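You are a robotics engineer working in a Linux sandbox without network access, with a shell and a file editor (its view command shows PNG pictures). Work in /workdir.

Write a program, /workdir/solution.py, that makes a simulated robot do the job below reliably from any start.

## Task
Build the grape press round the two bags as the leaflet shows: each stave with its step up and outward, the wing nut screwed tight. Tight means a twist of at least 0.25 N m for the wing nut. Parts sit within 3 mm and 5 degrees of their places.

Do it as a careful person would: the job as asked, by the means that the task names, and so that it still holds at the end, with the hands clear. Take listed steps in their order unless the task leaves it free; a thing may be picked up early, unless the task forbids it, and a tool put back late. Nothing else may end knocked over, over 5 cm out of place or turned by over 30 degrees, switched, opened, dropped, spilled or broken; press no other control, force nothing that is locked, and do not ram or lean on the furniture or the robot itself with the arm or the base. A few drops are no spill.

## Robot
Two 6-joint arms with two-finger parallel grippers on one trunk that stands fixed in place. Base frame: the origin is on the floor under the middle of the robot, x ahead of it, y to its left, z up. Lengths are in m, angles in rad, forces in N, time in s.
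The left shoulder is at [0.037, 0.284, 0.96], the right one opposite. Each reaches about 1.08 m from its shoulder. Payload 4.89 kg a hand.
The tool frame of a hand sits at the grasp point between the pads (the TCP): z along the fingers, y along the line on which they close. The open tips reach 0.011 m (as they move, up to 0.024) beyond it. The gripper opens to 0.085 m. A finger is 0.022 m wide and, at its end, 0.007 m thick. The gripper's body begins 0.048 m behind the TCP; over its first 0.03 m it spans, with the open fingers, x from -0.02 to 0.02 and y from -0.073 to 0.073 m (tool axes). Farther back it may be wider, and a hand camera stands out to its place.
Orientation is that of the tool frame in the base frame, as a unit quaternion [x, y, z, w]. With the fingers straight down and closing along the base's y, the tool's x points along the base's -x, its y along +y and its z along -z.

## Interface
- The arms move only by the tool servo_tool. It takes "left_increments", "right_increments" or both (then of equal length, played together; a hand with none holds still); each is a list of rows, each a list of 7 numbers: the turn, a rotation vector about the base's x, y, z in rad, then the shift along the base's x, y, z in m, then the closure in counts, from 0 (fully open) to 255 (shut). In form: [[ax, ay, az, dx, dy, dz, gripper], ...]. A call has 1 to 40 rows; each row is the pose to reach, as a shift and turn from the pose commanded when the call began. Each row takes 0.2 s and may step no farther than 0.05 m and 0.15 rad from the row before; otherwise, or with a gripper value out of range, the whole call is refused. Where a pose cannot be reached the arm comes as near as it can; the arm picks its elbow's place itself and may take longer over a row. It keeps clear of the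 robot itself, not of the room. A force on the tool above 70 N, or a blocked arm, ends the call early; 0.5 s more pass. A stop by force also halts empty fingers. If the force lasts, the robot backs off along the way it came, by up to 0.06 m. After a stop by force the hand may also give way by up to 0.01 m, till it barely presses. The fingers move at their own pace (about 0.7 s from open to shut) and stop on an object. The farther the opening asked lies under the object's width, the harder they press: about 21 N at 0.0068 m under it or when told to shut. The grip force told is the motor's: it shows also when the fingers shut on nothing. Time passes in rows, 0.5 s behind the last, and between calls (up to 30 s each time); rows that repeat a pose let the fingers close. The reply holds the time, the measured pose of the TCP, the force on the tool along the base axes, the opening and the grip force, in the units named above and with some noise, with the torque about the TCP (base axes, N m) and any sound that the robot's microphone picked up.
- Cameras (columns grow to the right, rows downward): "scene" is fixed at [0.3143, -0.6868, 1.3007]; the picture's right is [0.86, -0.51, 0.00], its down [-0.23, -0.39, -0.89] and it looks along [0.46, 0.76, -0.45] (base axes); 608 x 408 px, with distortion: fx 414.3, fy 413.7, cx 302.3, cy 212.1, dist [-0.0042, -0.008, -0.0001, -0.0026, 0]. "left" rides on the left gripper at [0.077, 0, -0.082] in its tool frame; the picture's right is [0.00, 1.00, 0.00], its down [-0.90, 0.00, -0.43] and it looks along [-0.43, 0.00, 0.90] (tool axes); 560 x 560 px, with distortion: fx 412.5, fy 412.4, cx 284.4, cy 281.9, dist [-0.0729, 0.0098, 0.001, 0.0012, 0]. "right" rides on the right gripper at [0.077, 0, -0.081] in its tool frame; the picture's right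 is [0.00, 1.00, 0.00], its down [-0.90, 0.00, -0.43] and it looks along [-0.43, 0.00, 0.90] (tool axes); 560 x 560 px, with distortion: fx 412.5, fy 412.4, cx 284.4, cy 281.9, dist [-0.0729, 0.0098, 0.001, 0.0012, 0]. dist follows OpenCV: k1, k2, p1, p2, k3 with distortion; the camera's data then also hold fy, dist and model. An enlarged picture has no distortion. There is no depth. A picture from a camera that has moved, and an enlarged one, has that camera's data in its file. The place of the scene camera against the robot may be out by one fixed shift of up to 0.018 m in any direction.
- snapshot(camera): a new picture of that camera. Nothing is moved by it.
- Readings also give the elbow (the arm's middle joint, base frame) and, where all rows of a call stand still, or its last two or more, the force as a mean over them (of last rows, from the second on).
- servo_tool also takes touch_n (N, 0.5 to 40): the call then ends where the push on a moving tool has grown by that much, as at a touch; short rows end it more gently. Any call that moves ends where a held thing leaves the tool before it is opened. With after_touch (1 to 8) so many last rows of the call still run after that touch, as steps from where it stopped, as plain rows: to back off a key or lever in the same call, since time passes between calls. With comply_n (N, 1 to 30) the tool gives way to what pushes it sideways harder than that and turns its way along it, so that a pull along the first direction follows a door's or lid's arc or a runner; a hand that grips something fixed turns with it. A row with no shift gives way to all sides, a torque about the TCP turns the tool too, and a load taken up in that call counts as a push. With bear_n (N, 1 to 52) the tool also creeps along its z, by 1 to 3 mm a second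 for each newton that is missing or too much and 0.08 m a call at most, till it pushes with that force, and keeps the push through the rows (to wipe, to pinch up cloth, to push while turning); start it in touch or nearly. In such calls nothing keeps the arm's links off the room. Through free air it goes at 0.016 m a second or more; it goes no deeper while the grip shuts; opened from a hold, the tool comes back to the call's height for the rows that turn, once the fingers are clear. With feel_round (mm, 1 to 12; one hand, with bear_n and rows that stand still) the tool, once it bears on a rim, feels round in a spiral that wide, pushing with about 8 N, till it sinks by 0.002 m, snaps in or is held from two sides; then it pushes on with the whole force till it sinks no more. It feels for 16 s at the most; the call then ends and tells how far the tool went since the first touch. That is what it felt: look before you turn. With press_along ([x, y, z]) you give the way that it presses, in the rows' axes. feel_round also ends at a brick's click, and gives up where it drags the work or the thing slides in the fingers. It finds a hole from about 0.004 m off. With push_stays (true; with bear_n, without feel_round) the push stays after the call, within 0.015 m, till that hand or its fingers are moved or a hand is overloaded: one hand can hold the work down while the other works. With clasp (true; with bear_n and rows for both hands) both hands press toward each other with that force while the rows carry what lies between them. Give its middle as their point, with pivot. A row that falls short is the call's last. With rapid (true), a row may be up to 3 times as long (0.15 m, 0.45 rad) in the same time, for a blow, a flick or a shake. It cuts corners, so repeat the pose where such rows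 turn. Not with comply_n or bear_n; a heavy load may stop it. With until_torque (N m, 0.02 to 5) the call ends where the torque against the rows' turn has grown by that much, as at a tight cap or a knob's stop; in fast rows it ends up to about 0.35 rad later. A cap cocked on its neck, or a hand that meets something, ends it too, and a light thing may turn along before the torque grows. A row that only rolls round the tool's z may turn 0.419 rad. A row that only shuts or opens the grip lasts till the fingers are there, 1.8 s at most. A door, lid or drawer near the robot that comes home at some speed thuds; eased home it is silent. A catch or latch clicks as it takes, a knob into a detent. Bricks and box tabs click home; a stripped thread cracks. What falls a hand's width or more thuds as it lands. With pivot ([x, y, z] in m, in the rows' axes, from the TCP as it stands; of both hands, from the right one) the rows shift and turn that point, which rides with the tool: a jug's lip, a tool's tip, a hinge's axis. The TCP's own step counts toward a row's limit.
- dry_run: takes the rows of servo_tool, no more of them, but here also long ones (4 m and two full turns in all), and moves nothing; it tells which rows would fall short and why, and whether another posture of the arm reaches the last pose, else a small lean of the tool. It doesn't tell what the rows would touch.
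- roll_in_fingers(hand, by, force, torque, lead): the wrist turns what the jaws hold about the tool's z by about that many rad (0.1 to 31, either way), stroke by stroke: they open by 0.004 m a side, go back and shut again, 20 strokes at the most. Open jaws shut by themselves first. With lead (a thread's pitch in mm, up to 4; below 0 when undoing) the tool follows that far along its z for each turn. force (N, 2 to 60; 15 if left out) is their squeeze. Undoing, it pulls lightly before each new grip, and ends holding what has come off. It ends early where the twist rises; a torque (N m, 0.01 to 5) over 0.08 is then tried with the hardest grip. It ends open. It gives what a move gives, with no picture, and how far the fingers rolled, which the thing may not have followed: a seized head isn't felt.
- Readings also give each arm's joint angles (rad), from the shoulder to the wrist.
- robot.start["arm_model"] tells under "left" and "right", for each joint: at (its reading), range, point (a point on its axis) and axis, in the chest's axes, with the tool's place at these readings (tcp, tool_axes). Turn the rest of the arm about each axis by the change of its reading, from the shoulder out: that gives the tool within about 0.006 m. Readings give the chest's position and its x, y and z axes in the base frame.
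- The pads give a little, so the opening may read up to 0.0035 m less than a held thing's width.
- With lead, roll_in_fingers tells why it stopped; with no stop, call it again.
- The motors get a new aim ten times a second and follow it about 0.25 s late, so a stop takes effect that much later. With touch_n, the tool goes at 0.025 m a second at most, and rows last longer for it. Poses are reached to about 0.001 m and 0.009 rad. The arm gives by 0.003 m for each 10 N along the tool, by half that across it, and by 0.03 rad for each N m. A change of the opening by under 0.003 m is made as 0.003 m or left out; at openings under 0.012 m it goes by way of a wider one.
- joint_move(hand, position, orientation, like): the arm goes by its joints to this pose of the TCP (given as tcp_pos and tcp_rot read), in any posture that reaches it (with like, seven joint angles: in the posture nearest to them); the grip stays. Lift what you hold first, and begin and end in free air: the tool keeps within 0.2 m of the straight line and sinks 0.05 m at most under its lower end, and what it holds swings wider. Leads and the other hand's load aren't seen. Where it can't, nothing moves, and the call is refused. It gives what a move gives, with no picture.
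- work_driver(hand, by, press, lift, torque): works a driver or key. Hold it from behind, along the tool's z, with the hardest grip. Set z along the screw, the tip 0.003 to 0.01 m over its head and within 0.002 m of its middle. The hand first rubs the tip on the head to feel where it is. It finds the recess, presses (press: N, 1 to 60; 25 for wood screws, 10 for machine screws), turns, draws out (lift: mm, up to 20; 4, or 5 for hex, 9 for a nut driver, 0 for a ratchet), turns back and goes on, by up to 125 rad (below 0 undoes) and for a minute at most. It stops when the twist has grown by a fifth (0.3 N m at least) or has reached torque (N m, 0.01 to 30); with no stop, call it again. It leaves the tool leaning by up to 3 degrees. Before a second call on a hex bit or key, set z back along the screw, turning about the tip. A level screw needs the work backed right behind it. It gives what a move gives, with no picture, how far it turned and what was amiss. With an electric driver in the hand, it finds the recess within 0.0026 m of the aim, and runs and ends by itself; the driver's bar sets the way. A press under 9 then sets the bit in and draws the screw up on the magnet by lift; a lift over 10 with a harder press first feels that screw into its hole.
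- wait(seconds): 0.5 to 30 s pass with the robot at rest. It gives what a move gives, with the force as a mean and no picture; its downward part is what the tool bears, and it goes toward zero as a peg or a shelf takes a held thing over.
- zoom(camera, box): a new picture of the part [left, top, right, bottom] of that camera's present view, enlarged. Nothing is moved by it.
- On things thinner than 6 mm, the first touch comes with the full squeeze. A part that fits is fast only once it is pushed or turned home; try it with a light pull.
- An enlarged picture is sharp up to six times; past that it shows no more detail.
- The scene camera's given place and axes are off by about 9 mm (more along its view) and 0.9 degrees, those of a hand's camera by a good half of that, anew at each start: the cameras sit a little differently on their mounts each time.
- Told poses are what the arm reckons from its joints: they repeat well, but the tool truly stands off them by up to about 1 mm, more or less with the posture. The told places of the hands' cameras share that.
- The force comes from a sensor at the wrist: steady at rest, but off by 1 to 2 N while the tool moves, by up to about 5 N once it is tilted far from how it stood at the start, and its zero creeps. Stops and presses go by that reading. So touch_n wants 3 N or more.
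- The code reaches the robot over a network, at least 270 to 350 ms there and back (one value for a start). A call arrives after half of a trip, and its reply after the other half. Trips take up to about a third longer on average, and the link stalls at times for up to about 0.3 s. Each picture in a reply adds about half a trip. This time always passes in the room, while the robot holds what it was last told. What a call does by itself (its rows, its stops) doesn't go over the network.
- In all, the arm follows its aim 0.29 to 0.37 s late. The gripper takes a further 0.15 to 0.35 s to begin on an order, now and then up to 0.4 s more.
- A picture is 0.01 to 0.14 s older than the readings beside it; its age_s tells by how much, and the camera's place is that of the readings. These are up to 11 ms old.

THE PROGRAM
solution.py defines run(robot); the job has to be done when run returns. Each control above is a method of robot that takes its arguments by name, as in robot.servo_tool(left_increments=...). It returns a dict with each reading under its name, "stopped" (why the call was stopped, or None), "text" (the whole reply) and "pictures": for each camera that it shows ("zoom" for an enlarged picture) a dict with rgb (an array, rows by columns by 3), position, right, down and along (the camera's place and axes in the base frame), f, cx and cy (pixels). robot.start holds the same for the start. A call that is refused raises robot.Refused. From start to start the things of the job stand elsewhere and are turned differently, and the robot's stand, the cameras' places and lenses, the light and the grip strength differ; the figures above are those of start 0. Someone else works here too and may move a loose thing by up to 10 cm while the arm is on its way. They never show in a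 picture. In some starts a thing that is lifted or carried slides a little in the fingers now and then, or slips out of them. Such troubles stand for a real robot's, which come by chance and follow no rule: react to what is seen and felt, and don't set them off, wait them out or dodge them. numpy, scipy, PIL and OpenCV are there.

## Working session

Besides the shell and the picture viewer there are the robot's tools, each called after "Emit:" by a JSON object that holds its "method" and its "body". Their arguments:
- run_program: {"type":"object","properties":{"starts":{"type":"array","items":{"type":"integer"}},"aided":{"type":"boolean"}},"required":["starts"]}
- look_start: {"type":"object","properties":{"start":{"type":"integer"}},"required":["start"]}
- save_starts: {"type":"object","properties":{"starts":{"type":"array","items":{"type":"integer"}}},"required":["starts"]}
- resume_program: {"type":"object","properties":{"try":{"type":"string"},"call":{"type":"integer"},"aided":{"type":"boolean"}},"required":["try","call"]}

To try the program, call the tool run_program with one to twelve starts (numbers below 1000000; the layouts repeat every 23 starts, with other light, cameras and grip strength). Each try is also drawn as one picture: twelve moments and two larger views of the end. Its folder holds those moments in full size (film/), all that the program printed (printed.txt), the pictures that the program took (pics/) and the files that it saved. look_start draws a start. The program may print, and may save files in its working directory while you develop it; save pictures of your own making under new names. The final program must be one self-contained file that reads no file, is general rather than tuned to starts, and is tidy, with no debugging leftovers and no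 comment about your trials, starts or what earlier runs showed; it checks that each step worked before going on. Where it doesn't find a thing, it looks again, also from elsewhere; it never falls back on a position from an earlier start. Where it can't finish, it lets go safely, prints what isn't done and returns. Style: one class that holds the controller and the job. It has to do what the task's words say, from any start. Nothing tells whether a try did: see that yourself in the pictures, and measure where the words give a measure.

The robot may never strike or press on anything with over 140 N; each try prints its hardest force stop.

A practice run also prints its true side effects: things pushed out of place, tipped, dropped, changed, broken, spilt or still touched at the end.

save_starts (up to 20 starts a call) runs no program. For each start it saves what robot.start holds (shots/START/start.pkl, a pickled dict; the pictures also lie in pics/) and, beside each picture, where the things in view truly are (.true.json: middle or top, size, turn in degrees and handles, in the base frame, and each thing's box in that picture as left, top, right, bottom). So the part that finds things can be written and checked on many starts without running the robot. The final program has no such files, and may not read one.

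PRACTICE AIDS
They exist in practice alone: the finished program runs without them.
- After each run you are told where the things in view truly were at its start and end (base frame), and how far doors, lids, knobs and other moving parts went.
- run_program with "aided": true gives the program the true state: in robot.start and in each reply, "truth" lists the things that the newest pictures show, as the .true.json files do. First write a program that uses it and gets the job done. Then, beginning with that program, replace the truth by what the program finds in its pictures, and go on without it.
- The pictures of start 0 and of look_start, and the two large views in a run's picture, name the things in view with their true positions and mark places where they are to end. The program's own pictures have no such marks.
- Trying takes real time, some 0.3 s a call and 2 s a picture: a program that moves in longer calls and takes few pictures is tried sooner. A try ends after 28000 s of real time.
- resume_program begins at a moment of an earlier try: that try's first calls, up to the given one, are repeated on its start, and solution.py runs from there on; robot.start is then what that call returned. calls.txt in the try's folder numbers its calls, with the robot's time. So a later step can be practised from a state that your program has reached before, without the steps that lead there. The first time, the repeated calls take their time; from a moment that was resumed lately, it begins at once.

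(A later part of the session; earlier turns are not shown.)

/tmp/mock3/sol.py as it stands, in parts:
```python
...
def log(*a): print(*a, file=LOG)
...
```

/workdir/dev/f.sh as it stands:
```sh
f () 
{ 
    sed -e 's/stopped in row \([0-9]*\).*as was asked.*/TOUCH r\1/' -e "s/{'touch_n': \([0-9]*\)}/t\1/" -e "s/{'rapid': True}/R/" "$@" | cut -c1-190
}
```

```bash
cd /workdir; . dev/f.sh; for s in 1 14; do echo == $s; n=$(grep -n TIGHT runs/014_start$s/log.txt | cut -d: -f1); f runs/014_start$s/log.txt | sed -n "$((n-14)),$((n+26))p" | cut -c1-170; done
```

```text
== 1
  #245 586.0s l  z189.3 miss [0. 0. 0.] [-0.1  0.1  0. ] F [ 0.4  0.1 -0.4] T [-9. -8. 24.] w28.7 
  #246 587.8s l  z189.3 miss [ 0.1 -0.1  0. ] [ 0.1 -0.1 -0.2] F [ 0.3 -0.2 -0.5] T [ -1. -11.  19.] w28.7 
  #247 589.6s l  z189.3 miss [0. 0. 0.] [ 0.   0.  -0.1] F [ 0.2  0.6 -0.8] T [-11. -10.  19.] w28.7 
  #248 591.5s l  z189.2 miss [ 0.  -0.1 -0.1] [-0.1  0.1  0.1] F [-1.5  2.8  0.1] T [-4. 12. 18.] w28.7 
  #249 593.2s l  z189.2 miss [-0.1 -0.1  0. ] [ 0.1  0.1 -0.1] F [-0.4  0.4 -0.9] T [-13. -18.  10.] w28.7 
  #250 595.1s l  z189.2 miss [0.1 0.1 0. ] [0.  0.  0.3] F [-0.3  1.  -0.9] T [-16. -23.  13.] w28.7 
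  #251 597.0s l  z189.2 miss [-0.1  0.   0. ] [-0.  -0.2 -0.3] F [-0.5  0.3 -0.5] T [ 2.  2. 11.] w28.7 
  #252 598.8s l  z189.1 miss [ 0.1  0.  -0.1] [0.  0.2 0.1] F [-2.5  2.2 -0.2] T [ 0. -7. 12.] w28.7 
  #253 600.6s l  z189.2 miss [-0.2 -0.1  0.1] [-0.1 -0.1  0.1] F [-2.2  2.7 -0.4] T [ -8. -10.   7.] w28.7 
  #254 602.6s l {'bear_n': 3, 'until_torque': 0.15} z188.9 miss [ 0.1  0.1 -0.3] [-0.1 -0.1 46.8] F [ 0.9 -0.1 -1.1] T [ 4.  7. -4.] w28.4 stopped in row 4 (left hand): t
  #255 604.5s l  z188.9 miss [0.1 0.1 0. ] [-0.1  0.2  0.7] F [ 1.2 -0.1 -1.2] T [-10.  -6.  32.] w28.4 
  #256 606.3s l  z188.9 miss [0.  0.1 0. ] [-0.   0.1  0.4] F [ 1.1  0.2 -1.4] T [-35. -21.  35.] w28.7 
  #257 608.1s l  z188.9 miss [0. 0. 0.] [ 0.1  0.1 -0.1] F [-0.6  0.9  0.1] T [-20.   2.  50.] w28.7 
  #258 609.9s l  z189.0  F [ 0.4  0.2 -0.2] T [-3.  2.  0.] w72.3 
TIGHT True [0.12, 0.07, 0.07, 0.32, 0.35, 0.5]
  #259 611.1s l  z189.0  F [ 0.2  0.2 -0.8] T [-3.  0.  0.] w72.3 
  #260 613.7s l R z191.0 miss [ 0.   0.1 -0. ] [-0.   0.2  0.1] F [ 0.  -0.3 -0.3] T [ 5. -4.  2.] w72.3 
  nut 0.26 d[  0.2   0.3 160.2] r[-0.  -0.  96.7] roll 0.42
  #262 616.1s l  z191.0 miss [-0.4  0.4  0.1] [-0.  -0.  -0.1] F [ 0.  -0.2 -0.6] T [ 3. -3.  2.] w72.3 
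  #263 617.9s l  z191.0 miss [0. 0. 0.] [ 0. -0. -0.] F [-0.6  0.1 -0.6] T [ -1. -12.   1.] w72.3 
  #264 619.7s l  z191.0 miss [0. 0. 0.] [ 0. -0. -0.] F [-0.1 -0.5 -0.6] T [ 7. -4.  1.] w72.3 
  #265 621.5s l  z191.0 miss [0. 0. 0.] [-0.   0.   0.1] F [ 0.1  0.1 -0.8] T [-1. -1.  1.] w72.3 
  #266 623.3s l  z191.0 miss [0. 0. 0.] [-0.  -0.   0.1] F [ 0.  -0.3 -0.8] T [ 4. -2.  2.] w72.3 
  #267 625.2s l  z191.0 miss [0. 0. 0.] [-0.  0.  0.] F [ 0.4 -0.3 -0.5] T [5. 3. 1.] w72.3 
  #268 627.0s l  z191.0 miss [0.  0.1 0. ] [-0.   0.   0.1] F [ 0.2  0.  -0.7] T [0. 0. 1.] w72.3 
  #269 628.9s l  z191.0 miss [0. 0. 0.] [-0.  0.  0.] F [ 0.2 -0.1 -0.7] T [ 2. -1.  1.] w72.3 
  #270 630.6s l  z191.0 miss [0. 0. 0.] [-0.  -0.  -0.2] F [ 0.   0.4 -0.3] T [-6. -3.  1.] w72.3 
  #271 632.5s l  z191.0 miss [0. 0. 0.] [-0.   0.   0.1] F [ 0.   0.8 -0.5] T [-11.  -3.   1.] w72.3 
  #272 634.3s l  z191.0 miss [0. 0. 0.] [-0.   0.   0.2] F [ 0.2  0.4 -0.3] T [-6. -1.  2.] w72.3 
  #273 636.1s l  z191.0 miss [0. 0. 0.] [-0.   0.  -0.1] F [0.  0.5 0.3] T [-6. -3.  2.] w72.3 
  #274 637.9s l  z191.0 miss [0. 0. 0.] [-0.  0.  0.] F [ 0.2  0.6 -1.2] T [-8. -1.  3.] w72.3 
  #275 639.7s l  z191.0 miss [-0.1  0.   0. ] [ 0.   0.1 -0.1] F [ 0.   0.6 -1. ] T [-8. -2.  2.] w72.3 
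  #276 641.5s l  z191.0 miss [0.  0.1 0. ] [-0.  -0.1 -0. ] F [0.1 0.3 0. ] T [-3. -1. -1.] w72.3 
  #277 643.3s l  z191.0 miss [0. 0. 0.] [0.  0.1 0.1] F [ 0.1  0.4 -0.6] T [-5. -1.  3.] w72.3 
  #278 645.1s l  z191.0 miss [0. 0. 0.] [-0.   0.   0.1] F [-0.2 -0.1 -0.6] T [ 3. -5.  2.] w72.3 
PROBE 1 [0.02, 0.01, 0.01, (0.008, 0.01), (0.016, 0.02), (0.026, 0.01), (0.034, 0.01), (0.044, 0.01), (0.058, 0.01), (0.086, 0.01), (0.112, 0.02), (0.144, 0.02), (0.174, 
  #279 646.4s l  z191.0  F [-0.3 -0.1 -0.8] T [ 3. -8.  1.] w72.3 
  #280 647.7s l R z190.9 miss [-0.2 -0.2 -0.1] [ 0.5 -0.2 -0.1] F [-0.2  0.1 -1.1] T [-1. -6.  0.] w72.3 
  nut 0.27 d[  0.2   0.3 160.2] r[-0.  -0.  96.7] roll 0.42
  #282 650.5s l  z235.6 miss [-0.   0.2 -0.2] [ 0.1 -0.   0. ] F [ 0.5  1.1 -1.7] T [-16.   3.   0.] w72.3 
TAKE #282 stave [ 775. -279.] left cost 6.7 bite [-2.  0. 94.] lean 34 slant 0 to d[-61.   0.  34.] r[  0.   0. 180.]
== 14
  #222 561.0s l  z191.3 miss [0.1 0.  0. ] [ 0.1  0.  -0.1] F [ 0.5  0.4 -0.1] T [-2. -2. 11.] w28.7 
  #223 562.8s l  z191.3 miss [0. 0. 0.] [0.  0.  0.3] F [-0.1  0.9 -0.2] T [-19.  -7.  13.] w28.7 
  #224 564.5s l  z191.3 miss [ 0.  -0.1  0. ] [ 0.  -0.1 -0.4] F [-0.2 -0.2  0.1] T [10.  2. 11.] w28.7 
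  #225 566.3s l  z191.3 miss [0.1 0.  0. ] [-0.1 -0.   0.1] F [ 0.2  0.1 -0.2] T [ 4.  0. 11.] w28.4 
  #226 568.1s l  z191.3 miss [0. 0. 0.] [ 0.  0. -0.] F [ 0.5  0.4 -0.2] T [-9. -6.  9.] w28.4 
  #227 570.0s l {'bear_n': 3, 'until_torque': 0.15} z191.1 miss [ 0.  -0.1 -0.2] [-0.1 -0.2 72.2] F [-0.4  0.5  0.6] T [ -4.  -2. -27.] w28.1 stopped in row 5 (left hand)
  #228 571.7s l  z191.1 miss [0. 0. 0.] [ 0. -0.  1.] F [-0.2  0.4  0.2] T [-6.  1. 23.] w28.1 
  #229 573.5s l  z191.1 miss [0.1 0.  0. ] [-0.1 -0.   0.1] F [ 0.3 -0.3  0. ] T [ 5. -4. 25.] w28.1 
  #230 575.2s l  z191.2 miss [ 0.2 -0.1  0.1] [ 0.1  0.  -0.3] F [0.3 0.7 0.3] T [17. -2. 32.] w28.1 
  #231 577.0s l  z191.1 miss [ 0.  -0.1 -0.1] [0.  0.  0.1] F [ 0.3 -0.9  0. ] T [21. -6. 12.] w28.1 
  #232 578.8s l  z191.1 miss [0. 0. 0.] [ 0.  -0.   0.1] F [-0.2 -1.  -0.5] T [31. -8. 15.] w28.1 
  #233 580.5s l  z191.1 miss [0. 0. 0.] [ 0.  -0.   0.1] F [ 0.8 -0.5 -0.4] T [-25.  11.  23.] w28.1 
  #234 582.3s l  z191.0 miss [ 0.1 -0.1 -0.1] [ 0.  -0.1 -0.1] F [ 0.5  0.3 -0.1] T [ 0. -4. 41.] w28.4 
  #235 584.3s l  z191.0  F [ 0.4  0.3 -0.1] T [-3.  2. -3.] w72.4 
TIGHT True [0.32, 0.12, 0.15, 0.23, 0.23, 0.41]
  #236 585.4s l  z191.0  F [0.2 0.2 0. ] T [-1.  0. -3.] w72.4 
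  #237 586.8s l R z190.2 miss [-0.1  0.1 -0.3] [-0.2 -0.2  0.6] F [0.5 0.3 0.2] T [-3.  4. -3.] w72.4 
  #239 590.1s l  z190.7 miss [-0.1 -0.4  0.4] [ 0.1  0.1 -0.3] F [ 1.7 -2.4  0.4] T [16. 12.  0.] w28.7 
  nut 0.78 d[ -0.2  -0.  159.4] r[ -0.    0.  110.7] roll 0.54
  #240 591.9s l  z190.7 miss [-0.1  0.   0. ] [-0.1 -0.   0. ] F [ 1.7 -2.8  0.6] T [16. 12.  0.] w28.7 
  #241 593.6s l  z190.7 miss [0. 0. 0.] [-0.  0. -0.] F [ 2.4 -3.   0. ] T [12.  6. -8.] w28.7 
  #242 595.4s l  z190.7 miss [0. 0. 0.] [-0.  0. -0.] F [ 0.9 -2.5  0.6] T [-25.  -9.   2.] w28.7 
  #243 597.2s l  z190.7 miss [0.1 0.1 0. ] [-0.1 -0.   0.3] F [ 2.  -4.9 -0.1] T [ 1. -2. 19.] w28.7 
  #244 598.9s l  z190.7 miss [0.1 0.1 0. ] [-0.   0.2  0.2] F [ 1.7 -4.6  0. ] T [ 3.  7. 15.] w28.7 
  #245 600.7s l  z190.6 miss [ 0.1  0.1 -0.1] [-0.2 -0.  -0.1] F [ 1.5 -4.5  0.6] T [-11.   1.  19.] w28.7 
  #246 602.4s l  z190.6 miss [ 0.1 -0.1  0. ] [0.2 0.  0.1] F [ 2.9 -2.6  0.1] T [-12.  -9.  14.] w28.7 
  #247 604.2s l  z190.7 miss [-0.2  0.   0.1] [-0.1 -0.2 -0.1] F [ 3.7 -3.2  0. ] T [ 9. 11. 14.] w28.7 
  #248 605.9s l  z190.7 miss [ 0.  -0.1  0. ] [ 0.1 -0.1 -0. ] F [ 3.5 -2.9  0. ] T [-21.  -5.   5.] w28.7 
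  #249 607.7s l  z190.7 miss [0.4 0.1 0. ] [ 0.2  0.3 -0.1] F [ 3.  -2.9  0.1] T [-27.  -8.   5.] w28.7 
  #250 609.5s l  z190.7 miss [-0.3 -0.1  0. ] [-0.1 -0.1  0.3] F [ 2.2 -2.9  0.7] T [-1.  5. 12.] w28.7 
  #251 611.2s l  z190.7 miss [-0.1  0.   0. ] [-0.   0.2 -0.2] F [ 1.2 -4.6  0.1] T [3. 6. 5.] w28.4 
  #252 613.0s l  z190.6 miss [ 0.3  0.1 -0.1] [-0.1 -0.  -0. ] F [ 2.5 -2.3 -0.2] T [-19.  -4.   5.] w28.4 
  #253 614.7s l  z190.6 miss [-0.4 -0.2  0. ] [ 0.1 -0.1 -0.2] F [ 2.3 -2.5 -0.1] T [-15.  -7.   3.] w28.4 
  #254 616.5s l  z190.6 miss [0.2 0.1 0. ] [-0.1 -0.1  0.1] F [ 2.9 -4.5 -0.1] T [-8. -5.  5.] w28.1 
  #255 618.2s l  z190.6 miss [0.1 0.  0. ] [-0.  -0.   0.2] F [ 3.  -2.2  0. ] T [-2.  2. 24.] w28.1 
  #256 620.0s l  z190.4 miss [ 0.4 -0.1 -0.2] [0.1 0.1 0.3] F [ 3.8 -2.7  0.3] T [-16.  -4.  50.] w28.1 
PROBE 1 [0.0, -0.08, 0.02, (0.004, 0.19), (0.01, 0.15), (0.022, 0.19), (0.031, 0.14), (0.043, 0.14), (0.053, 0.05), (0.085, 0.05), (0.109, 0.12), (0.144, 0.05), (0.174, 0
  #257 622.3s l  z190.4  F [0.3 0.3 0.1] T [-4.  2. -1.] w72.4 
  #258 623.5s l R z190.5 miss [-1.2  1.2  0.2] [-0.   0.2 -0.6] F [0.5 0.4 0. ] T [-3.  6. -1.] w72.4 
  #260 626.2s l  z190.8 miss [ 0.3 -0.5  0.3] [ 0.1  0.1 -0.3] F [ 1.1 -1.6  0.9] T [-4.  8.  2.] w28.7 
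  nut 0.82 d[ -0.2   0.  159.6] r[ -0.   -0.  110.4] roll 0.53
```

```bash
cd /workdir; . dev/f.sh; f runs/014_start6/log.txt | awk '/TAKE.*board/{p=1} p' | cut -c1-200 | head -70
```

```text
TAKE #48 board [ 931. -252.] right cost 1.8 bite [24.  0. 21.] lean 4 slant -0 to d[  0.   0. 102.] r[0. 0. 0.]
  #49 110.7s l R z360.1 miss [-0.1  0.2  0.1] [ 0.1 -0.1  0.1] F [ 0.6 -0.3 -0.1] T [5. 7. 0.] w44.5 
  #50 114.4s r R z102.6 miss [-0.2  0.  -0.1] [ 0. -0. -0.] F [ 0.  -0.3  0.7] T [ 4.  2. -1.] w80.6 
  #52 118.7s r t6 z33.1 miss [ 0.4 -0.1 -0.1] [-0.   0.1 -0.1] F [0.1 0.1 0.5] T [-1.  1. -1.] w80.6 
  #53 121.1s r  z33.5  F [-0.3 -0.1  0.5] T [-1. -5. -2.] w60.0 
  #54 122.8s r  z63.5 miss [0.  0.1 0. ] [ 0.  0. -0.] F [ 0.  -0.1 -0.8] T [ 2. -2. -5.] w60.0 
  took True moved d[ 0.3  0.3 -0. ] r[-0.   0.   0.1] support 0.98
  #55 125.1s r R z254.0 miss [ 132.2 -219.2    0.5] [  1.7  -3.6 -48. ] F [-0.7 -0.3  0. ] T [  4. -14.  -2.] w0.0 stopped in row 5 (right hand): the held thing left the tool; the commanded 
  #56 127.4s r  z253.9 miss [ 0.   0.1 -0.1] [ 0.  0. -0.] F [-0.6 -0.5  0. ] T [  8. -13.  -1.] w84.7 
  #57 130.4s r R z360.0 miss [-0.7  0.3  0. ] [0.1 0.1 0.1] F [-0.2 -0.4  0.1] T [ 7. -2. -2.] w84.7 
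  #58 133.2s l R z389.5 miss [-0.1 -0.3 -0.5] [ 0.1 -0.   0.1] F [ 0.8  0.1 -0.5] T [-1. 12.  0.] w85.1 
  #58 133.2s r R z389.7 miss [ 0.3 -1.3 -0.3] [ 0.  -0.1  0. ] F [-0.4 -0.6  0. ] T [ 9. -4. -4.] w84.7 
  #61 136.5s l R z390.3 miss [-0.3  0.1  0.3] [-0.2 -0.  -0.3] F [ 0.6  0.5 -0.6] T [-7. 10.  0.] w85.1 
  #61 136.5s r R z389.8 miss [ 0.   0.9 -0.2] [-0.1 -0.1  0. ] F [-0.2 -0.8  0.1] T [14. -5. -3.] w84.7 
FOUND #63 {'rack': 2, 'board': 2, 'block': 1, 'bag': 2, 'hoop': 1, 'nut': 1, 'stave': 12} kept 21121112
TAKE #63 board [ 910. -219.] right cost 1.7 bite [24.  0. 21.] lean 0 slant -0 to d[  0.   0. 102.] r[0. 0. 0.]
  #64 140.8s l R z360.3 miss [0.2 0.5 0.3] [ 0.1 -0.2  0.2] F [ 1.1  0.2 -0.5] T [-1. 15. -1.] w85.1 
  #65 144.9s r R z91.1 miss [ 1.1  0.3 -0. ] [-0.1  0.3 -0.1] F [-0.8 -0.1  0.1] T [  4. -11.  -2.] w80.2 
  #67 148.7s r t6 z32.1 miss [ 0.4 -0.1 -0.4] [-0.2 -0.  -0.3] F [-0.5  0.   0.5] T [ 0. -6. -3.] w80.2 
  #68 151.2s r  z32.4  F [-0.7  0.5  0. ] T [ -5. -10.  -3.] w60.0 
  #69 152.9s r  z62.2 miss [ 0.   0.3 -0.2] [ 0.1 -0.1  0. ] F [-0.4 -0.5 -1.3] T [ 6. -4. -2.] w60.0 
  took True moved d[-0.1  0.6 -0. ] r[-0.   0.   0.1] support 0.99
  #70 155.9s r R z252.5 miss [-0.6 -0.1  0.1] [ 0.   0.2 -0. ] F [-0.4 -0.5 -0.4] T [ 8. -5. -4.] w60.0 
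  held v71 d[-1.2  0.2  1.4] r[-0.   0.3 -0.3] origin [-1.1  0.1  1.2] support 0.98
  #72 160.5s r t6 z180.8 miss [0.7 0.5 0. ] [-0.1 -0.2  0.2] F [-0.5  0.1  0.1] T [ 1. -8. -5.] w60.0 
  press v73 d[ 0.2  0.1 -0. ] r[-0.  0.  0.]
  #74 164.8s r t8 z134.4 miss [-0.2  0.5  0.6] [ 0.  -0.1  0.1] F [-1.  -0.9  3.5] T [11.  0. -1.] w60.0 
  #75 167.3s r  z178.4 miss [-0.3 -0.2 -1. ] [0. 0. 0.] F [-0.4 -0.3 -0.2] T [ 3. -5. -5.] w65.7 
  seated 0.96 d[-0.7  0.1 -1.1] r[ 0.1 -0.2  0.1] True
TAKE #76 board [ 652. -484.] right cost 2.6 bite [24.  0. 21.] lean 0 slant -0 to d[  0.   0. 102.] r[  0.   0. 180.]
  #77 172.2s r R z97.2 miss [-0.2  0.6 -0.4] [-0.3  0.2 -0.1] F [-0.4 -0.4  0.5] T [ 6. -8. -1.] w80.9 
  #79 176.4s r t6 z32.3 miss [ 0.5 -0.  -0.2] [ 0.1 -0.1  0. ] F [-0.3  0.1  0.2] T [-4. -7. -3.] w80.9 
  #80 178.8s r  z32.4  F [-0.1  0.2  0.4] T [-5. -3. -3.] w60.0 
  #81 180.5s r  z62.3 miss [-0.2  0.2 -0.1] [0.  0.1 0. ] F [-0.2 -0.1 -1. ] T [ 2. -1. -2.] w60.0 
  took True moved d[ 0.8  0.8 -0. ] r[-0.  -0.  -0.1] support 0.99
  #82 183.6s r R z252.3 miss [ -47.8 -235.4   -0.1] [ -0.1  -0.3 -99.7] F [-0.5  0.5  0.2] T [-6. -7. -4.] w0.0 stopped in row 11 (right hand): the held thing left the tool; the commanded po
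  #83 185.9s r  z252.3 miss [ 0.  -0.4  0. ] [ 0.  0. -0.] F [-0.3 -0.4 -0.3] T [ 6. -5. -2.] w85.1 
  #84 188.2s r R z360.3 miss [0.  0.1 0.3] [-0.1  0.  -0.1] F [ 0.3  0.4 -0.2] T [-4.  4. -2.] w85.1 
  #85 190.4s l R z389.9 miss [-0.5  0.1 -0.1] [ 0.1 -0.1  0.2] F [ 0.6  0.  -0.4] T [ 1.  8. -1.] w85.1 
  #85 190.4s r R z389.7 miss [ 0.3  0.6 -0.3] [-0.1 -0.   0. ] F [-0.6 -0.4  0.1] T [  5. -10.  -3.] w85.1 
  #88 193.8s l R z389.9 miss [ 0.  -0.5 -0.1] [ 0.1  0.2 -0.3] F [ 1.1  0.4 -0.5] T [-6. 17.  1.] w85.1 
  #88 193.8s r R z390.0 miss [-0.2  0.3  0. ] [0.2 0.  0. ] F [-0.6 -0.2  0.1] T [ 3. -6. -4.] w85.1 
FOUND #90 {'rack': 2, 'board': 2, 'block': 1, 'bag': 2, 'hoop': 1, 'nut': 1, 'stave': 12} kept 21121112
TAKE #90 board [ 602. -406.] right cost 2.1 bite [24.  0. 21.] lean 0 slant 0 to d[  0.   0. 102.] r[  0.   0. 180.]
  #91 198.9s l R z360.6 miss [ 1.  -0.8  0.6] [ 0.  -0.3 -0.3] F [ 0.4  0.2 -0.1] T [-2.  6.  0.] w85.1 
  #92 202.4s r R z91.2 miss [ 0.2 -0.5  0.2] [-0.1  0.  -0.2] F [-0.1 -0.6  0. ] T [ 8.  1. -4.] w80.6 
  #94 206.3s r t6 z32.4 miss [ 0.8  0.5 -0.1] [-0.2 -0.1 -0.1] F [-0.3  0.   0.3] T [ 0. -4. -2.] w80.6 
  #95 208.8s r  z32.5  F [-0.5 -0.5  0. ] T [ 8. -6. -3.] w60.0 
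  #96 210.6s r  z62.1 miss [ 0.1 -0.1 -0.4] [ 0.  0. -0.] F [-0.6 -0.2 -0.8] T [ 4. -8. -2.] w60.0 
  took True moved d[ 0.4 -0.  -0. ] r[ 0.  -0.  -0.1] support 1.00
  #97 212.5s r R z253.1 miss [-145.1 -369.     0.6] [ -0.1  -0.4 131.9] F [-0.6 -0.6 -0.9] T [ 7. -9. -2.] w24.3 stopped in row 6 (right hand): the held thing left the tool; the commanded po
  #98 215.0s r  z252.9 miss [ 0.   0.1 -0.2] [-0.   0.  -0.1] F [-0.5 -0.8 -0.4] T [11. -8. -2.] w85.1  heard: thud
  #99 217.8s r R z359.5 miss [ 0.1 -0.5 -0.5] [ 0.  -0.2 -0.1] F [-0.3  0.1 -0.4] T [-1. -3. -4.] w85.1 
  #100 220.7s l R z389.6 miss [-0.1 -0.3 -0.4] [ 0.1 -0.1  0.2] F [ 0.8 -0.1 -0.6] T [ 1. 11.  0.] w85.1 
  #100 220.7s r R z390.6 miss [-0.7 -0.5  0.6] [ 0.1  0.3 -0.1] F [-0.4  0.4 -0.2] T [-4. -7. -3.] w85.1 
  #103 224.8s l R z390.3 miss [-0.5  1.   0.3] [-0.1  0.2 -0.3] F [ 1.6  0.1 -0.4] T [-2. 21.  0.] w85.1 
  #103 224.8s r R z390.7 miss [0.5 0.5 0.7] [ 0.1 -0.   0.3] F [-0.4 -0.2 -0.1] T [ 3. -7. -4.] w85.1 
FOUND #105 {'rack': 2, 'board': 1, 'block': 1, 'bag': 2, 'hoop': 1, 'nut': 1, 'stave': 12} kept 21121112
  #106 229.0s l R z360.3 miss [0.8 0.9 0.3] [-0.2 -0.3  0.2] F [ 1.   0.  -0.1] T [ 1. 12.  1.] w85.1 
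  #107 232.8s r R z214.9 miss [ 0.8  0.5 -0.1] [ 0.2  0.2 -0.1] F [ 0.   0.  -0.5] T [-2.  1. -2.] w85.1 
  #109 235.5s r R z215.0 miss [ 0.9  0.4 -0. ] [-0.3 -0.2 -0.2] F [-0.5 -0.4 -0.5] T [ 7. -7. -3.] w85.1 
  #111 237.7s r R z214.8 miss [ 0.5  0.  -0.2] [-0.3  0.2  0.3] F [-0.2  0.2  0. ] T [-4. -1. -4.] w85.1 
  #113 239.9s r R z214.6 miss [ 0.7  0.7 -0.4] [0.2 0.1 0. ] F [ 0.2  0.  -0.2] T [ 4.  2. -5.] w85.1 
  #115 242.5s r R z214.7 miss [-0.1  0.6 -0.3] [-0.2 -0.1 -0. ] F [-0.7 -0.4 -0.4] T [ 7. -9. -5.] w85.1 
NOTE stray board [108, 110, 112, 114, 116] 0.00
  #118 251.7s r R z215.5 miss [ 0.5 -0.8  0.5] [ 0.3 -0.1  0.1] F [-0.7 -0.2 -0.4] T [  1. -10.  -3.] w85.1 
  #120 254.5s r R z214.5 miss [ 0.3  1.  -0.5] [-0.1  0.  -0.2] F [-0.5 -0.2 -0.1] T [ 2. -9. -3.] w85.1 
  #122 256.7s r R z214.1 miss [ 0.9 -0.  -0.9] [-0.   0.2 -0.3] F [-0.5  0.   0. ] T [ 0. -5. -5.] w85.1 
  #124 259.0s r R z215.6 miss [-0.7  0.3  0.6] [-0.3 -0.   0.4] F [-0.4  0.2 -0.4] T [-2. -5. -2.] w85.1 
  #126 261.6s r R z213.8 miss [ 0.6  0.3 -1.2] [-0.2  0.2 -0.1] F [-0.8 -0.2 -0.3] T [  3. -12.  -2.] w85.1 
```

```bash
cd /workdir; . dev/f.sh; grep -h "stopped" runs/014_start14/log.txt | f | cut -c1-260 | grep -v "until_torque" | head -30; grep -n -i "force" runs/014_start14/calls.txt | head -5; head -c 600 runs/014_start14/calls.txt
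```

```text
  #83 202.8s l t8 z95.0 miss [-1.6 -0.6  2.8] [0.2 0.1 0. ] F [-0.3  0.6 -2.2] T [-3. -6.  1.] w39.3 TOUCH r10
  #151 350.2s l t8 z203.6 miss [-0.4  0.4  2.8] [-0.   0.5 -0.2] F [ 0.2  0.7 -1.4] T [-7. -1.  1.] w28.7 TOUCH r8
  #288 677.7s l R z206.2 miss [ 24.3 240.1  49.5] [ 4.8  9.7 78.8] F [11.3 -3.1 -1.7] T [-30. -17. -25.] w44.9 stopped in row 11 (left hand): the force on the tool passed its limit at 110 N 
1 2.4 s servo_tool
2 5.0 s servo_tool
3 6.9 s servo_tool
4 7.3 s snapshot
5 7.8 s snapshot
6 10.3 s servo_tool
7 10.7 s snapshot
8 11.2 s snapshot
9 14.2 s servo_tool
10 16.8 s servo_tool
11 17.1 s snapshot
12 19.6 s servo_tool
13 19.9 s snapshot
14 22.5 s servo_tool
15 22.8 s snapshot
16 27.2 s servo_tool
17 30.3 s servo_tool
18 30.6 s snapshot
19 33.1 s servo_tool
20 33.5 s snapshot
21 36.0 s servo_tool
22 36.4 s snapshot
23 42.2 s servo_tool
24 45.9 s servo_tool
25 46.3 s snapshot
26 49.8 s servo_tool
27 52.0 s servo_tool
28 53.8 s servo_tool
29 58.2 s servo_tool
30 58.6 s snapshot
31 67.6 
```

```bash
cd /workdir; . dev/f.sh; f runs/014_start14/log.txt | awk '/#27[5-9] |#28[0-9] |#29[0-5] /{p=1} /#296/{p=0} p' | cut -c1-230; grep "#288" runs/014_start14/log.txt; python3 dev/sm.py 014 | head -60
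```

```text
FOUND #276 {'rack': 2, 'board': 2, 'block': 1, 'bag': 2, 'hoop': 1, 'nut': 1, 'stave': 11} kept 22121111
  #277 657.8s r R z360.5 miss [-0.1  0.4  0.5] [ 0.1  0.  -0.2] F [-0.6  0.1  0.4] T [ 1. -6. -1.] w84.8 
  #278 660.7s l R z214.4 miss [-0.5 -0.3 -0.6] [-0.3  0.2 -0.1] F [ 0.1  0.5 -0.3] T [-4.  2. -1.] w85.2 
  #280 663.5s l R z215.9 miss [-0.  -1.   0.9] [-0.2 -0.3  0. ] F [ 1.2  0.5 -0.3] T [-3. 15. -1.] w85.2 
  #282 665.8s l R z214.9 miss [-0.5 -0.2 -0.1] [ 0.1  0.6 -0.1] F [ 0.2  0.7 -0.2] T [-7.  1. -1.] w85.2 
  #284 668.0s l R z216.4 miss [-0.1  1.   1.4] [ 0.1 -0.1  0.3] F [0.3 0.2 0.2] T [ 1.  4. -1.] w85.2 
  #286 670.8s l R z214.7 miss [-0.5  0.2 -0.3] [-0.1  0.  -0.2] F [-0.2  0.  -0.6] T [ 3. -2. -2.] w85.2 
NOTE stray stave [279, 281, 283, 285, 287] 0.94 [793. 548.  59.] [ -1.  -0. 100.]
TAKE #287 stave [ 797. -130.] left cost 8.6 bite [ 0.  0. 96.] lean 10 slant -0 to d[30.5 52.8 34. ] r[ 0.  0. 60.]
  #288 677.7s l R z206.2 miss [ 24.3 240.1  49.5] [ 4.8  9.7 78.8] F [11.3 -3.1 -1.7] T [-30. -17. -25.] w44.9 stopped in row 11 (left hand): the force on the tool passed its limit at 110 N 
  took False moved d[0. 0. 0.] r[-0.  0.  0.] support 0.98
TAKE #288 stave [764. 370.] left cost 4.5 bite [-2.  0. 94.] lean 28 slant 0 to d[30.5 52.8 34. ] r[ 0.  0. 60.]
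  #289 680.8s l R z168.4 miss [-3.7  1.3 -0.1] [0.2 0.6 0.6] F [1.3 0.9 0.6] T [-4. 19. -7.] w26.4 
  #291 684.5s l t6 z118.4 miss [0.3 0.4 0.2] [ 0.2 -0.   0.1] F [1.  0.9 0.4] T [-5. 12. -5.] w26.4 
  #292 686.0s l  z118.2  F [1.1 0.7 0.4] T [-2. 15. -4.] w6.0 
  #293 687.8s l  z148.9 miss [ 0.3 -0.2  0.7] [ 0. -0. -0.] F [ 0.9  0.4 -0.6] T [ 3.  8. -4.] w6.0 
  took True moved d[ 0.1 -0.3 -0. ] r[-0.   0.   0.4] support 1.00
  #294 690.1s l  z215.8 miss [-0.5  0.1 -0.4] [-0.   0.   0.1] F [ 0.9  0.9 -0.2] T [-5.  8. -7.] w13.9  heard: thud
  #295 691.7s l  z215.8  F [ 0.8  0.9 -0.3] T [-5.  5. -6.] w0.0 
NOTE let fall from +97
  #288 677.7s l {'rapid': True} z206.2 miss [ 24.3 240.1  49.5] [ 4.8  9.7 78.8] F [11.3 -3.1 -1.7] T [-30. -17. -25.] w44.9 stopped in row 11 (left hand): the force on the tool passed its limit at 110 N (the readings are from after the stop); the commanded pose is now the measured one
TAKE #288 stave [764. 370.] left cost 4.5 bite [-2.  0. 94.] lean 28 slant 0 to d[30.5 52.8 34. ] r[ 0.  0. 60.]
== 014_start0
  #22 bag [899 25] left c9.3 [29 24 40] L23 S-0 | held29 d(-0 -0 -0) r(0 0 -0) 0.24, touch#30+25, touch#32+51, touch#33+24, held35 d(-0 -0 -0) r(0 0 -0) 0.23, touch#36+25, touch#38+51, touch#39+24, held41 d(-0 -0 -0) r(0 0 -0) 0.22, touch#42+24, touch#44+51, touch#45+24, held47 d(-0 -0 -0) r(0 0 -0) 0.21, touch#48+24, touch#50+50, touch#51+24, held53 d(-0 -0 -0) r(0 0 -0) 0.22, touch#54+24, touch#56+50, touch#57+24, held59 d(-0 -0 -0) r(0 0 -0) 0.21, touch#60+24, touch#62+51, touch#63+24, held65 d(-0 -0 -0) r(0 0 -0) 0.21, touch#66+24, touch#68+50, touch#69+24, held71 d(-0 -0 -0) r(0 0 -0) 0.23, touch#72+24, touch#74+51, touch#75+24, held78 d(-0 -0 -0) r(0 0 -0) 0.21, touch#80+26, touch#81+33
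  #94 bag [ 906 -115] right c7.8 [29 24 40] L10 S-0 | held102 0.78, held104 0.75
  #120 board [651 -9] left c1.4 [24 -0 21] L0 S0 | NOTE let fall from +40, FOUND#137 22121112
  #163 block [681 354] left c1.2 [ 0 -0 20] L0 S0 | DROP#170, FOUND#178 22121112
  #191 nut [955 192] left c2.2 [ 0 -0 17] L10 S0 | held198 0.71, TIGHT True [0.11,
  #320 stave [ 766 -166] right c6.1 [-2 0 94] L28 S-0 | NOTE let fall from +62, FOUND#336 22121111, NOTE stray stave [339, 341, 343, 345, 347] 0.94 [ 766. -165.   60.] [ 
  #347 stave [769 325] left c5.0 [-2 0 94] L28 S0 | NOTE let fall from +86, FOUND#363 22121111, NOTE stray stave [366, 368, 370, 372, 374] 0.96 [769. 325.  59.] [ -0.
  #374 stave [769 -58] left c6.7 [-2 0 94] L28 S0 | NOTE let fall from +37, FOUND#389 22121111, NOTE stray stave [392, 394, 396, 398, 400] 0.98 [770. -58.  60.] [  0.
  #400 stave [776 468] left c5.5 [-2 -0 94] L28 S0 | NOTE let fall from +104, FOUND#416 22121111, NOTE stray stave [419, 421, 423, 425, 427] 0.97 [776. 469.  59.] [  1.
== 014_start1
  #22 bag [ 832 -105] right c8.2 [ 29 -24 48] L7 S-0 | took False d(-0 1 -0) r(0 -0 -1) 0.02, FOUND#32 22121112
  #32 bag [ 916 -358] right c6.6 [ 29 -24 40] L10 S-0 | DROP#39, FOUND#47 22121112
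  #72 board [ 664 -149] left c1.5 [24 0 21] L4 S-0 | #79thud, NOTE let fall from +110, FOUND#89 22121112
  #102 board [ 777 -422] right c1.5 [24 0 21] L0 S-0 | held110 d(-0 1 4) r(-0 -4 0) 0.95, seated 0.93
  #128 nut [875 182] left c1.5 [-0 0 17] L4 S0 | DROP#134, FOUND#142 22121012, NOTE stray nut [145, 147, 149, 151, 153] 0.95 [850. 157.  17.] [  0.  
  #153 nut [850 157] left c5.9 [ 0 0 22] L0 S0 | held161 d(0 0 -0) r(0 -2 0) 0.92, TIGHT True [0.12,
  #282 stave [ 775 -279] left c6.7 [-2 0 94] L34 S0 | NOTE let fall from +50, FOUND#297 22121111, NOTE stray stave [300, 302, 304, 306, 308] 0.97 [ 775. -279.   59.] [ 
  #308 stave [763 260] right c7.5 [-2 0 94] L28 S0 | NOTE let fall from +67, FOUND#323 22121111, NOTE stray stave [326, 328, 330, 332, 334] 0.97 [763. 259.  60.] [  1.
  #334 stave [ 775 -135] left c6.1 [-2 -0 94] L28 S0 | NOTE let fall from +73, FOUND#349 22121111, NOTE stray stave [352, 354, 356, 358, 360] 0.99 [ 775. -135.   59.] [ 
  #360 stave [761 368] left c5.1 [-2 0 94] L28 S0 | NOTE let fall from +44, FOUND#376 22121111, NOTE stray stave [379, 381, 383, 385, 387] 0.96 [761. 367.  59.] [ -0.
== 014_start2
  #59 board [ 981 -185] right c2.3 [24 0 21] L10 S-0 | DROP#65, FOUND#73 22121112
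  #86 block [923 218] left c1.6 [ 0 0 20] L4 S0 | held94 d(0 -0 6) r(0 1 -0) 0.91, seated 0.95
  #99 nut [698 296] left c1.3 [-0 0 17] L0 S-0 | #105thud, NOTE let fall from +106, FOUND#115 22121112
  #115 nut [669 310] left c1.3 [ 0 -0 17] L0 S-0 | held123 0.85, TIGHT True [0.22,
  #228 stave [ 790 -268] right c5.1 [-2 0 94] L28 S0 | #235thud, NOTE let fall from +110, FOUND#244 22121111, NOTE stray stave [247, 249, 251, 253, 255] 0.93 [ 782. -274.   71.] [-
  #255 stave [774 234] left c5.8 [-2 0 94] L28 S0 | took False d(-5 -1 0) r(0 -0 0) 0.38
  #258 stave [ 790 -124] right c7.5 [-0 0 96] L0 S0 | #265thud, NOTE let fall from +103, FOUND#274 2212119, NOTE stray stave [277, 279, 281, 283, 285] 0.94 [ 837. -144.   23.] [-
  #285 stave [774 343] left c7.5 [ 0 0 96] L0 S-0 | NOTE let fall from +39, FOUND#301 2212119, NOTE stray stave [304, 306, 308, 310, 312] 0.96 [774. 358.  71.] [-36.
== 014_start3
  #87 nut [889 240] left c2.4 [ 0 -0 17] L7 S0 | NOTE let fall from +91, FOUND#103 22121112
  #103 nut [875 260] left c1.5 [ 0 0 17] L0 S0 | held111 0.90, TIGHT True [0.24,
  #217 stave [ 732 -177] left c4.9 [-2 0 94] L28 S0 | NOTE let fall from +49, FOUND#232 22121111, NOTE stray stave [235, 237, 239, 241, 243] 0.93 [ 733. -178.   59.] [ 
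  #243 stave [802 460] left c7.6 [ 0 0 96] L0 S0 | NOTE let fall from +105, FOUND#259 22121111, NOTE stray stave [262, 264, 266, 268, 270] 0.94 [802. 459.  59.] [ -0.
  #270 stave [717 -70] right c7.7 [ 0 0 96] L4 S-0 | NOTE let fall from +78, FOUND#286 22121111, NOTE stray stave [289, 291, 293, 295, 297] 0.95 [717. -71.  59.] [  0.
  #297 stave [777 318] left c5.0 [-2 0 94] L28 S-0 | NOTE let fall from +63, FOUND#313 22121111, NOTE stray stave [316, 318, 320, 322, 324] 0.95 [777. 318.  59.] [ -0.
== 014_start4
  #85 nut [682 383] left c1.3 [ 0 0 17] L0 S-0 | NOTE let fall from +83, FOUND#101 22121112
  #101 nut [676 372] left c1.3 [ 0 -0 17] L0 S-0 | held109 0.90, TIGHT True [0.19,
  #218 stave [ 733 -217] left c5.0 [-2 0 94] L28 S0 | NOTE let fall from +35, FOUND#233 22121111, NOTE stray stave [236, 238, 240, 242, 244] 0.99 [ 733. -217.   59.] [ 
  #244 stave [836 494] left c5.9 [-2 0 94] L28 S-0 | NOTE let fall from +79, FOUND#260 22121111, NOTE stray stave [263, 265, 267, 269, 271] 0.96 [837. 556.  19.] [-95.
  #271 stave [ 715 -110] right c4.8 [-2 0 94] L28 S-0 | NOTE let fall from +84, FOUND#287 22121111, NOTE stray stave [290, 292, 294, 296, 298] 0.98 [ 715. -110.   59.] [ 
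  #298 stave [772 365] left c4.6 [-2 0 94] L28 S-0 | #305thud, NOTE let fall from +108, FOUND#314 22121111, NOTE stray stave [317, 319, 321, 323, 325] 0.96 [767. 375.  71.] [-18.
== 014_start5
  #48 board [697 86] left c2.7 [24 0 21] L0 S-0 | NOTE let fall from +41, FOUND#64 22121112
  #103 nut [654 191] left c1.8 [ 0 0 17] L0 S0 | held110 0.83, TIGHT True [0.09,
  #217 stave [727 463] left c4.9 [-2 -0 94] L28 S-0 | NOTE let fall from +80, FOUND#232 22121111, NOTE stray stave [235, 237, 239, 241, 243] 0.91 [837. 444.  14.] [-98.
  #243 stave [ 775 -179] right c4.5 [-2 0 94] L28 S0 | NOTE let fall from +77, FOUND#259 22121111, NOTE stray stave [262, 264, 266, 268, 270] 0.98 [ 775. -178.   59.] [ 
  #270 stave [684 326] left c4.4 [-2 -0 94] L28 S-0 | NOTE let fall from +105, FOUND#286 22121111, NOTE stray stave [289, 291, 293, 295, 297] 0.96 [684. 326.  60.] [  1.
  #297 stave [781 -71] left c7.4 [-2 -0 94] L40 S0 | NOTE let fall from +50, FOUND#312 22121111, NOTE stray stave [315, 317, 319, 321, 323] 0.98 [780. -72.  59.] [ -0.
== 014_start6
  #22 bag [627 -97] right c6.2 [ 29 -24 40] L10 S-0 | held30 d(1 1 2) r(1 -1 -3) 0.74, seated 0.94
  #48 board [ 931 -252] right c1.8 [24 0 21] L4 S-0 | DROP#55, FOUND#63 22121112
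  #76 board [ 652 -484] right c2.6 [24 0 21] L0 S-0 | DROP#82, FOUND#90 22121112
  #90 board [ 602 -406] right c2.1 [24 0 21] L0 S0 | DROP#97, #98thud, FOUND#105 21121112, NOTE stray board [108, 110, 112, 114, 116] 0.00, NOTE stray board [119, 121, 123, 125, 127] 0.17 [770. -34.  51.] [ 43., FOUND#134 21121112, NOTE stray board [137, 139, 141, 143, 145] 0.00, NOTE stray board [148, 150, 152, 154, 156] 0.02 [774. -56.  78.] [-31., NOTE stray board [159, 161, 163, 165, 167] 0.17 [769. -35.  65.] [ -4., FOUND#174 21121112, NOTE stray board [177, 179, 181, 183, 185] 0.00, NOTE stray board [188, 190, 192, 194, 196] 0.15 [772. -45.  75.] [ -1., FOUND#203 21121112, NOTE stray board [206, 208, 210, 212, 214] 0.14 [792. -53.  89.] [-13., FOUND#221 21121112, NOTE stray board [224, 226, 228, 230, 232] 0.03 [763. -48.  83.] [ -7., NOTE stray board [235, 237, 239, 241, 243] 0.14 [794. -55.  83.] [-10., FOUND#250 21121112, NOTE stray board [253, 255, 257, 259, 261] 0.02 [756. -32.  79.] [-25., FOUND#268 21121112, NOTE stray board [271, 273, 275, 277, 279] 0.23 [763. -44.  66.] [ 88., FOUND#286 21121112, NOTE stray board [289, 291, 293, 295, 297] 0.21 [770. -57.  66.] [12. , FOUND#304 21121112, NOTE stray board [307, 309, 311, 313, 315] 0.03 [799. -46.  69.] [ 25., FOUND#322 21121112, NOTE stray board [325, 327, 329, 331, 333] 0.14 [770. -41.  80.] [-61., FOUND#340 21121112, NOTE stray board [343, 345, 347, 349, 351] 0.05 [779. -41.  67.] [-22., FOUND#358 21121112, NOTE stray board [361, 363, 365, 367, 369] 0.04 [770. -54.  64.] [  9.
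  #369 stave [762 160] left c1.5 [-2 -0 94] L4 S0 | NOTE let fall from +54, FOUND#385 21121111, NOTE stray stave [388, 390, 392, 394, 396] 0.97 [762. 159.  59.] [  0.
  #396 stave [ 857 -434] right c1.5 [-2 0 94] L4 S0 | NOTE let fall from +77, FOUND#412 21121111, NOTE stray stave [415, 417, 419, 421, 423] 0.97 [ 857. -433.   59.] [ 
  #423 stave [745 267] left c1.4 [-2 0 94] L4 S0 | NOTE let fall from +66, FOUND#439 21121111, NOTE stray stave [442, 444, 446, 448, 450] 0.97 [746. 266.  59.] [  1.
  #450 stave [ 807 -299] right c1.4 [-2 0 94] L4 S0 | NOTE let fall from +91, FOUND#466 21121111, NOTE stray stave [469, 471, 473, 475, 477] 0.98 [ 807. -299.   59.] [ 
```

```bash
cd /workdir; ls runs | sed 's/_start.*//' | sort | uniq -c | tr '\n' ';'; echo; python3 - <<'E'
import glob,re,collections
for run in sorted({p.split('/')[1][:3] for p in glob.glob('runs/*_start*')}):
    for d in sorted(glob.glob(f'runs/{run}_start*/log.txt'), key=lambda p:int(re.search(r'start(\d+)',p)[1])):
        kind=None; n=collections.Counter(); ev=[]; prev=''
        for l in open(d):
            m=re.match(r'TAKE #?(\d*) ?(\w+)',l)
            if m: kind=m[2]; n[kind]+=1
            if 'held thing left' in l:
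                m=re.search(r'#(\d+) .*?(rapid|touch_n|)\W* ?(?:True\}|\d+\})? z([\d.]+).*row (\d+)',l)
                ev.append(f"{kind}#{m[1]} z{float(m[3]):.0f} r{m[4]}{'R' if 'rapid' in l else ''}" if m else kind+'?')
            m=re.match(r'  held v(\d+) d\[(.*?)\] r\[(.*?)\]',l)
            if m:
                d3=[float(x) for x in m[2].split()]; r3=[float(x) for x in m[3].split()]
                if max(map(abs,d3))>3 : ev.append(f'({kind} slid {max(map(abs,d3)):.0f})')
        if ev: print(d.split('/')[1], sum(n.values()), ev)
E
```

```text
      1 002;      1 003;      1 004;      1 005;      1 006;      4 007;     12 008;      2 009;      4 010;      1 011;     12 012;     12 013;     12 014;
012_start2 4 ['bag#43 z99 r4']
012_start3 2 ['(bag slid 4)']
012_start6 3 ['bag#36 z261 r5R']
012_start7 2 ['(bag slid 3)']
013_start0 17 ['stave#116 z305 r5R']
013_start1 21 ['board#222 z225 r5R']
013_start2 22 ['bag#24 z262 r6R', 'nut#270 z187 r4R']
013_start4 21 ['board#234 z75 r4']
013_start5 21 ['(bag slid 4)', '(hoop slid 3)']
013_start8 20 ['(board slid 4)']
013_start12 21 ['bag#36 z264 r6R', '(stave slid 4)']
014_start0 14 ['block#170 z249 r6R']
014_start1 14 ['bag#39 z272 r5R', '(board slid 4)', 'nut#134 z252 r7R']
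014_start2 12 ['board#65 z76 r1R', '(block slid 6)']
014_start6 10 ['board#55 z254 r5R', 'board#82 z252 r11R', 'board#97 z253 r6R']
014_start8 16 ['(bag slid 10)', 'bag#111 z97 r4', 'board#167 z62 r4']
014_start19 13 ['bag#47 z76 r5', 'nut#120 z61 r4']
```

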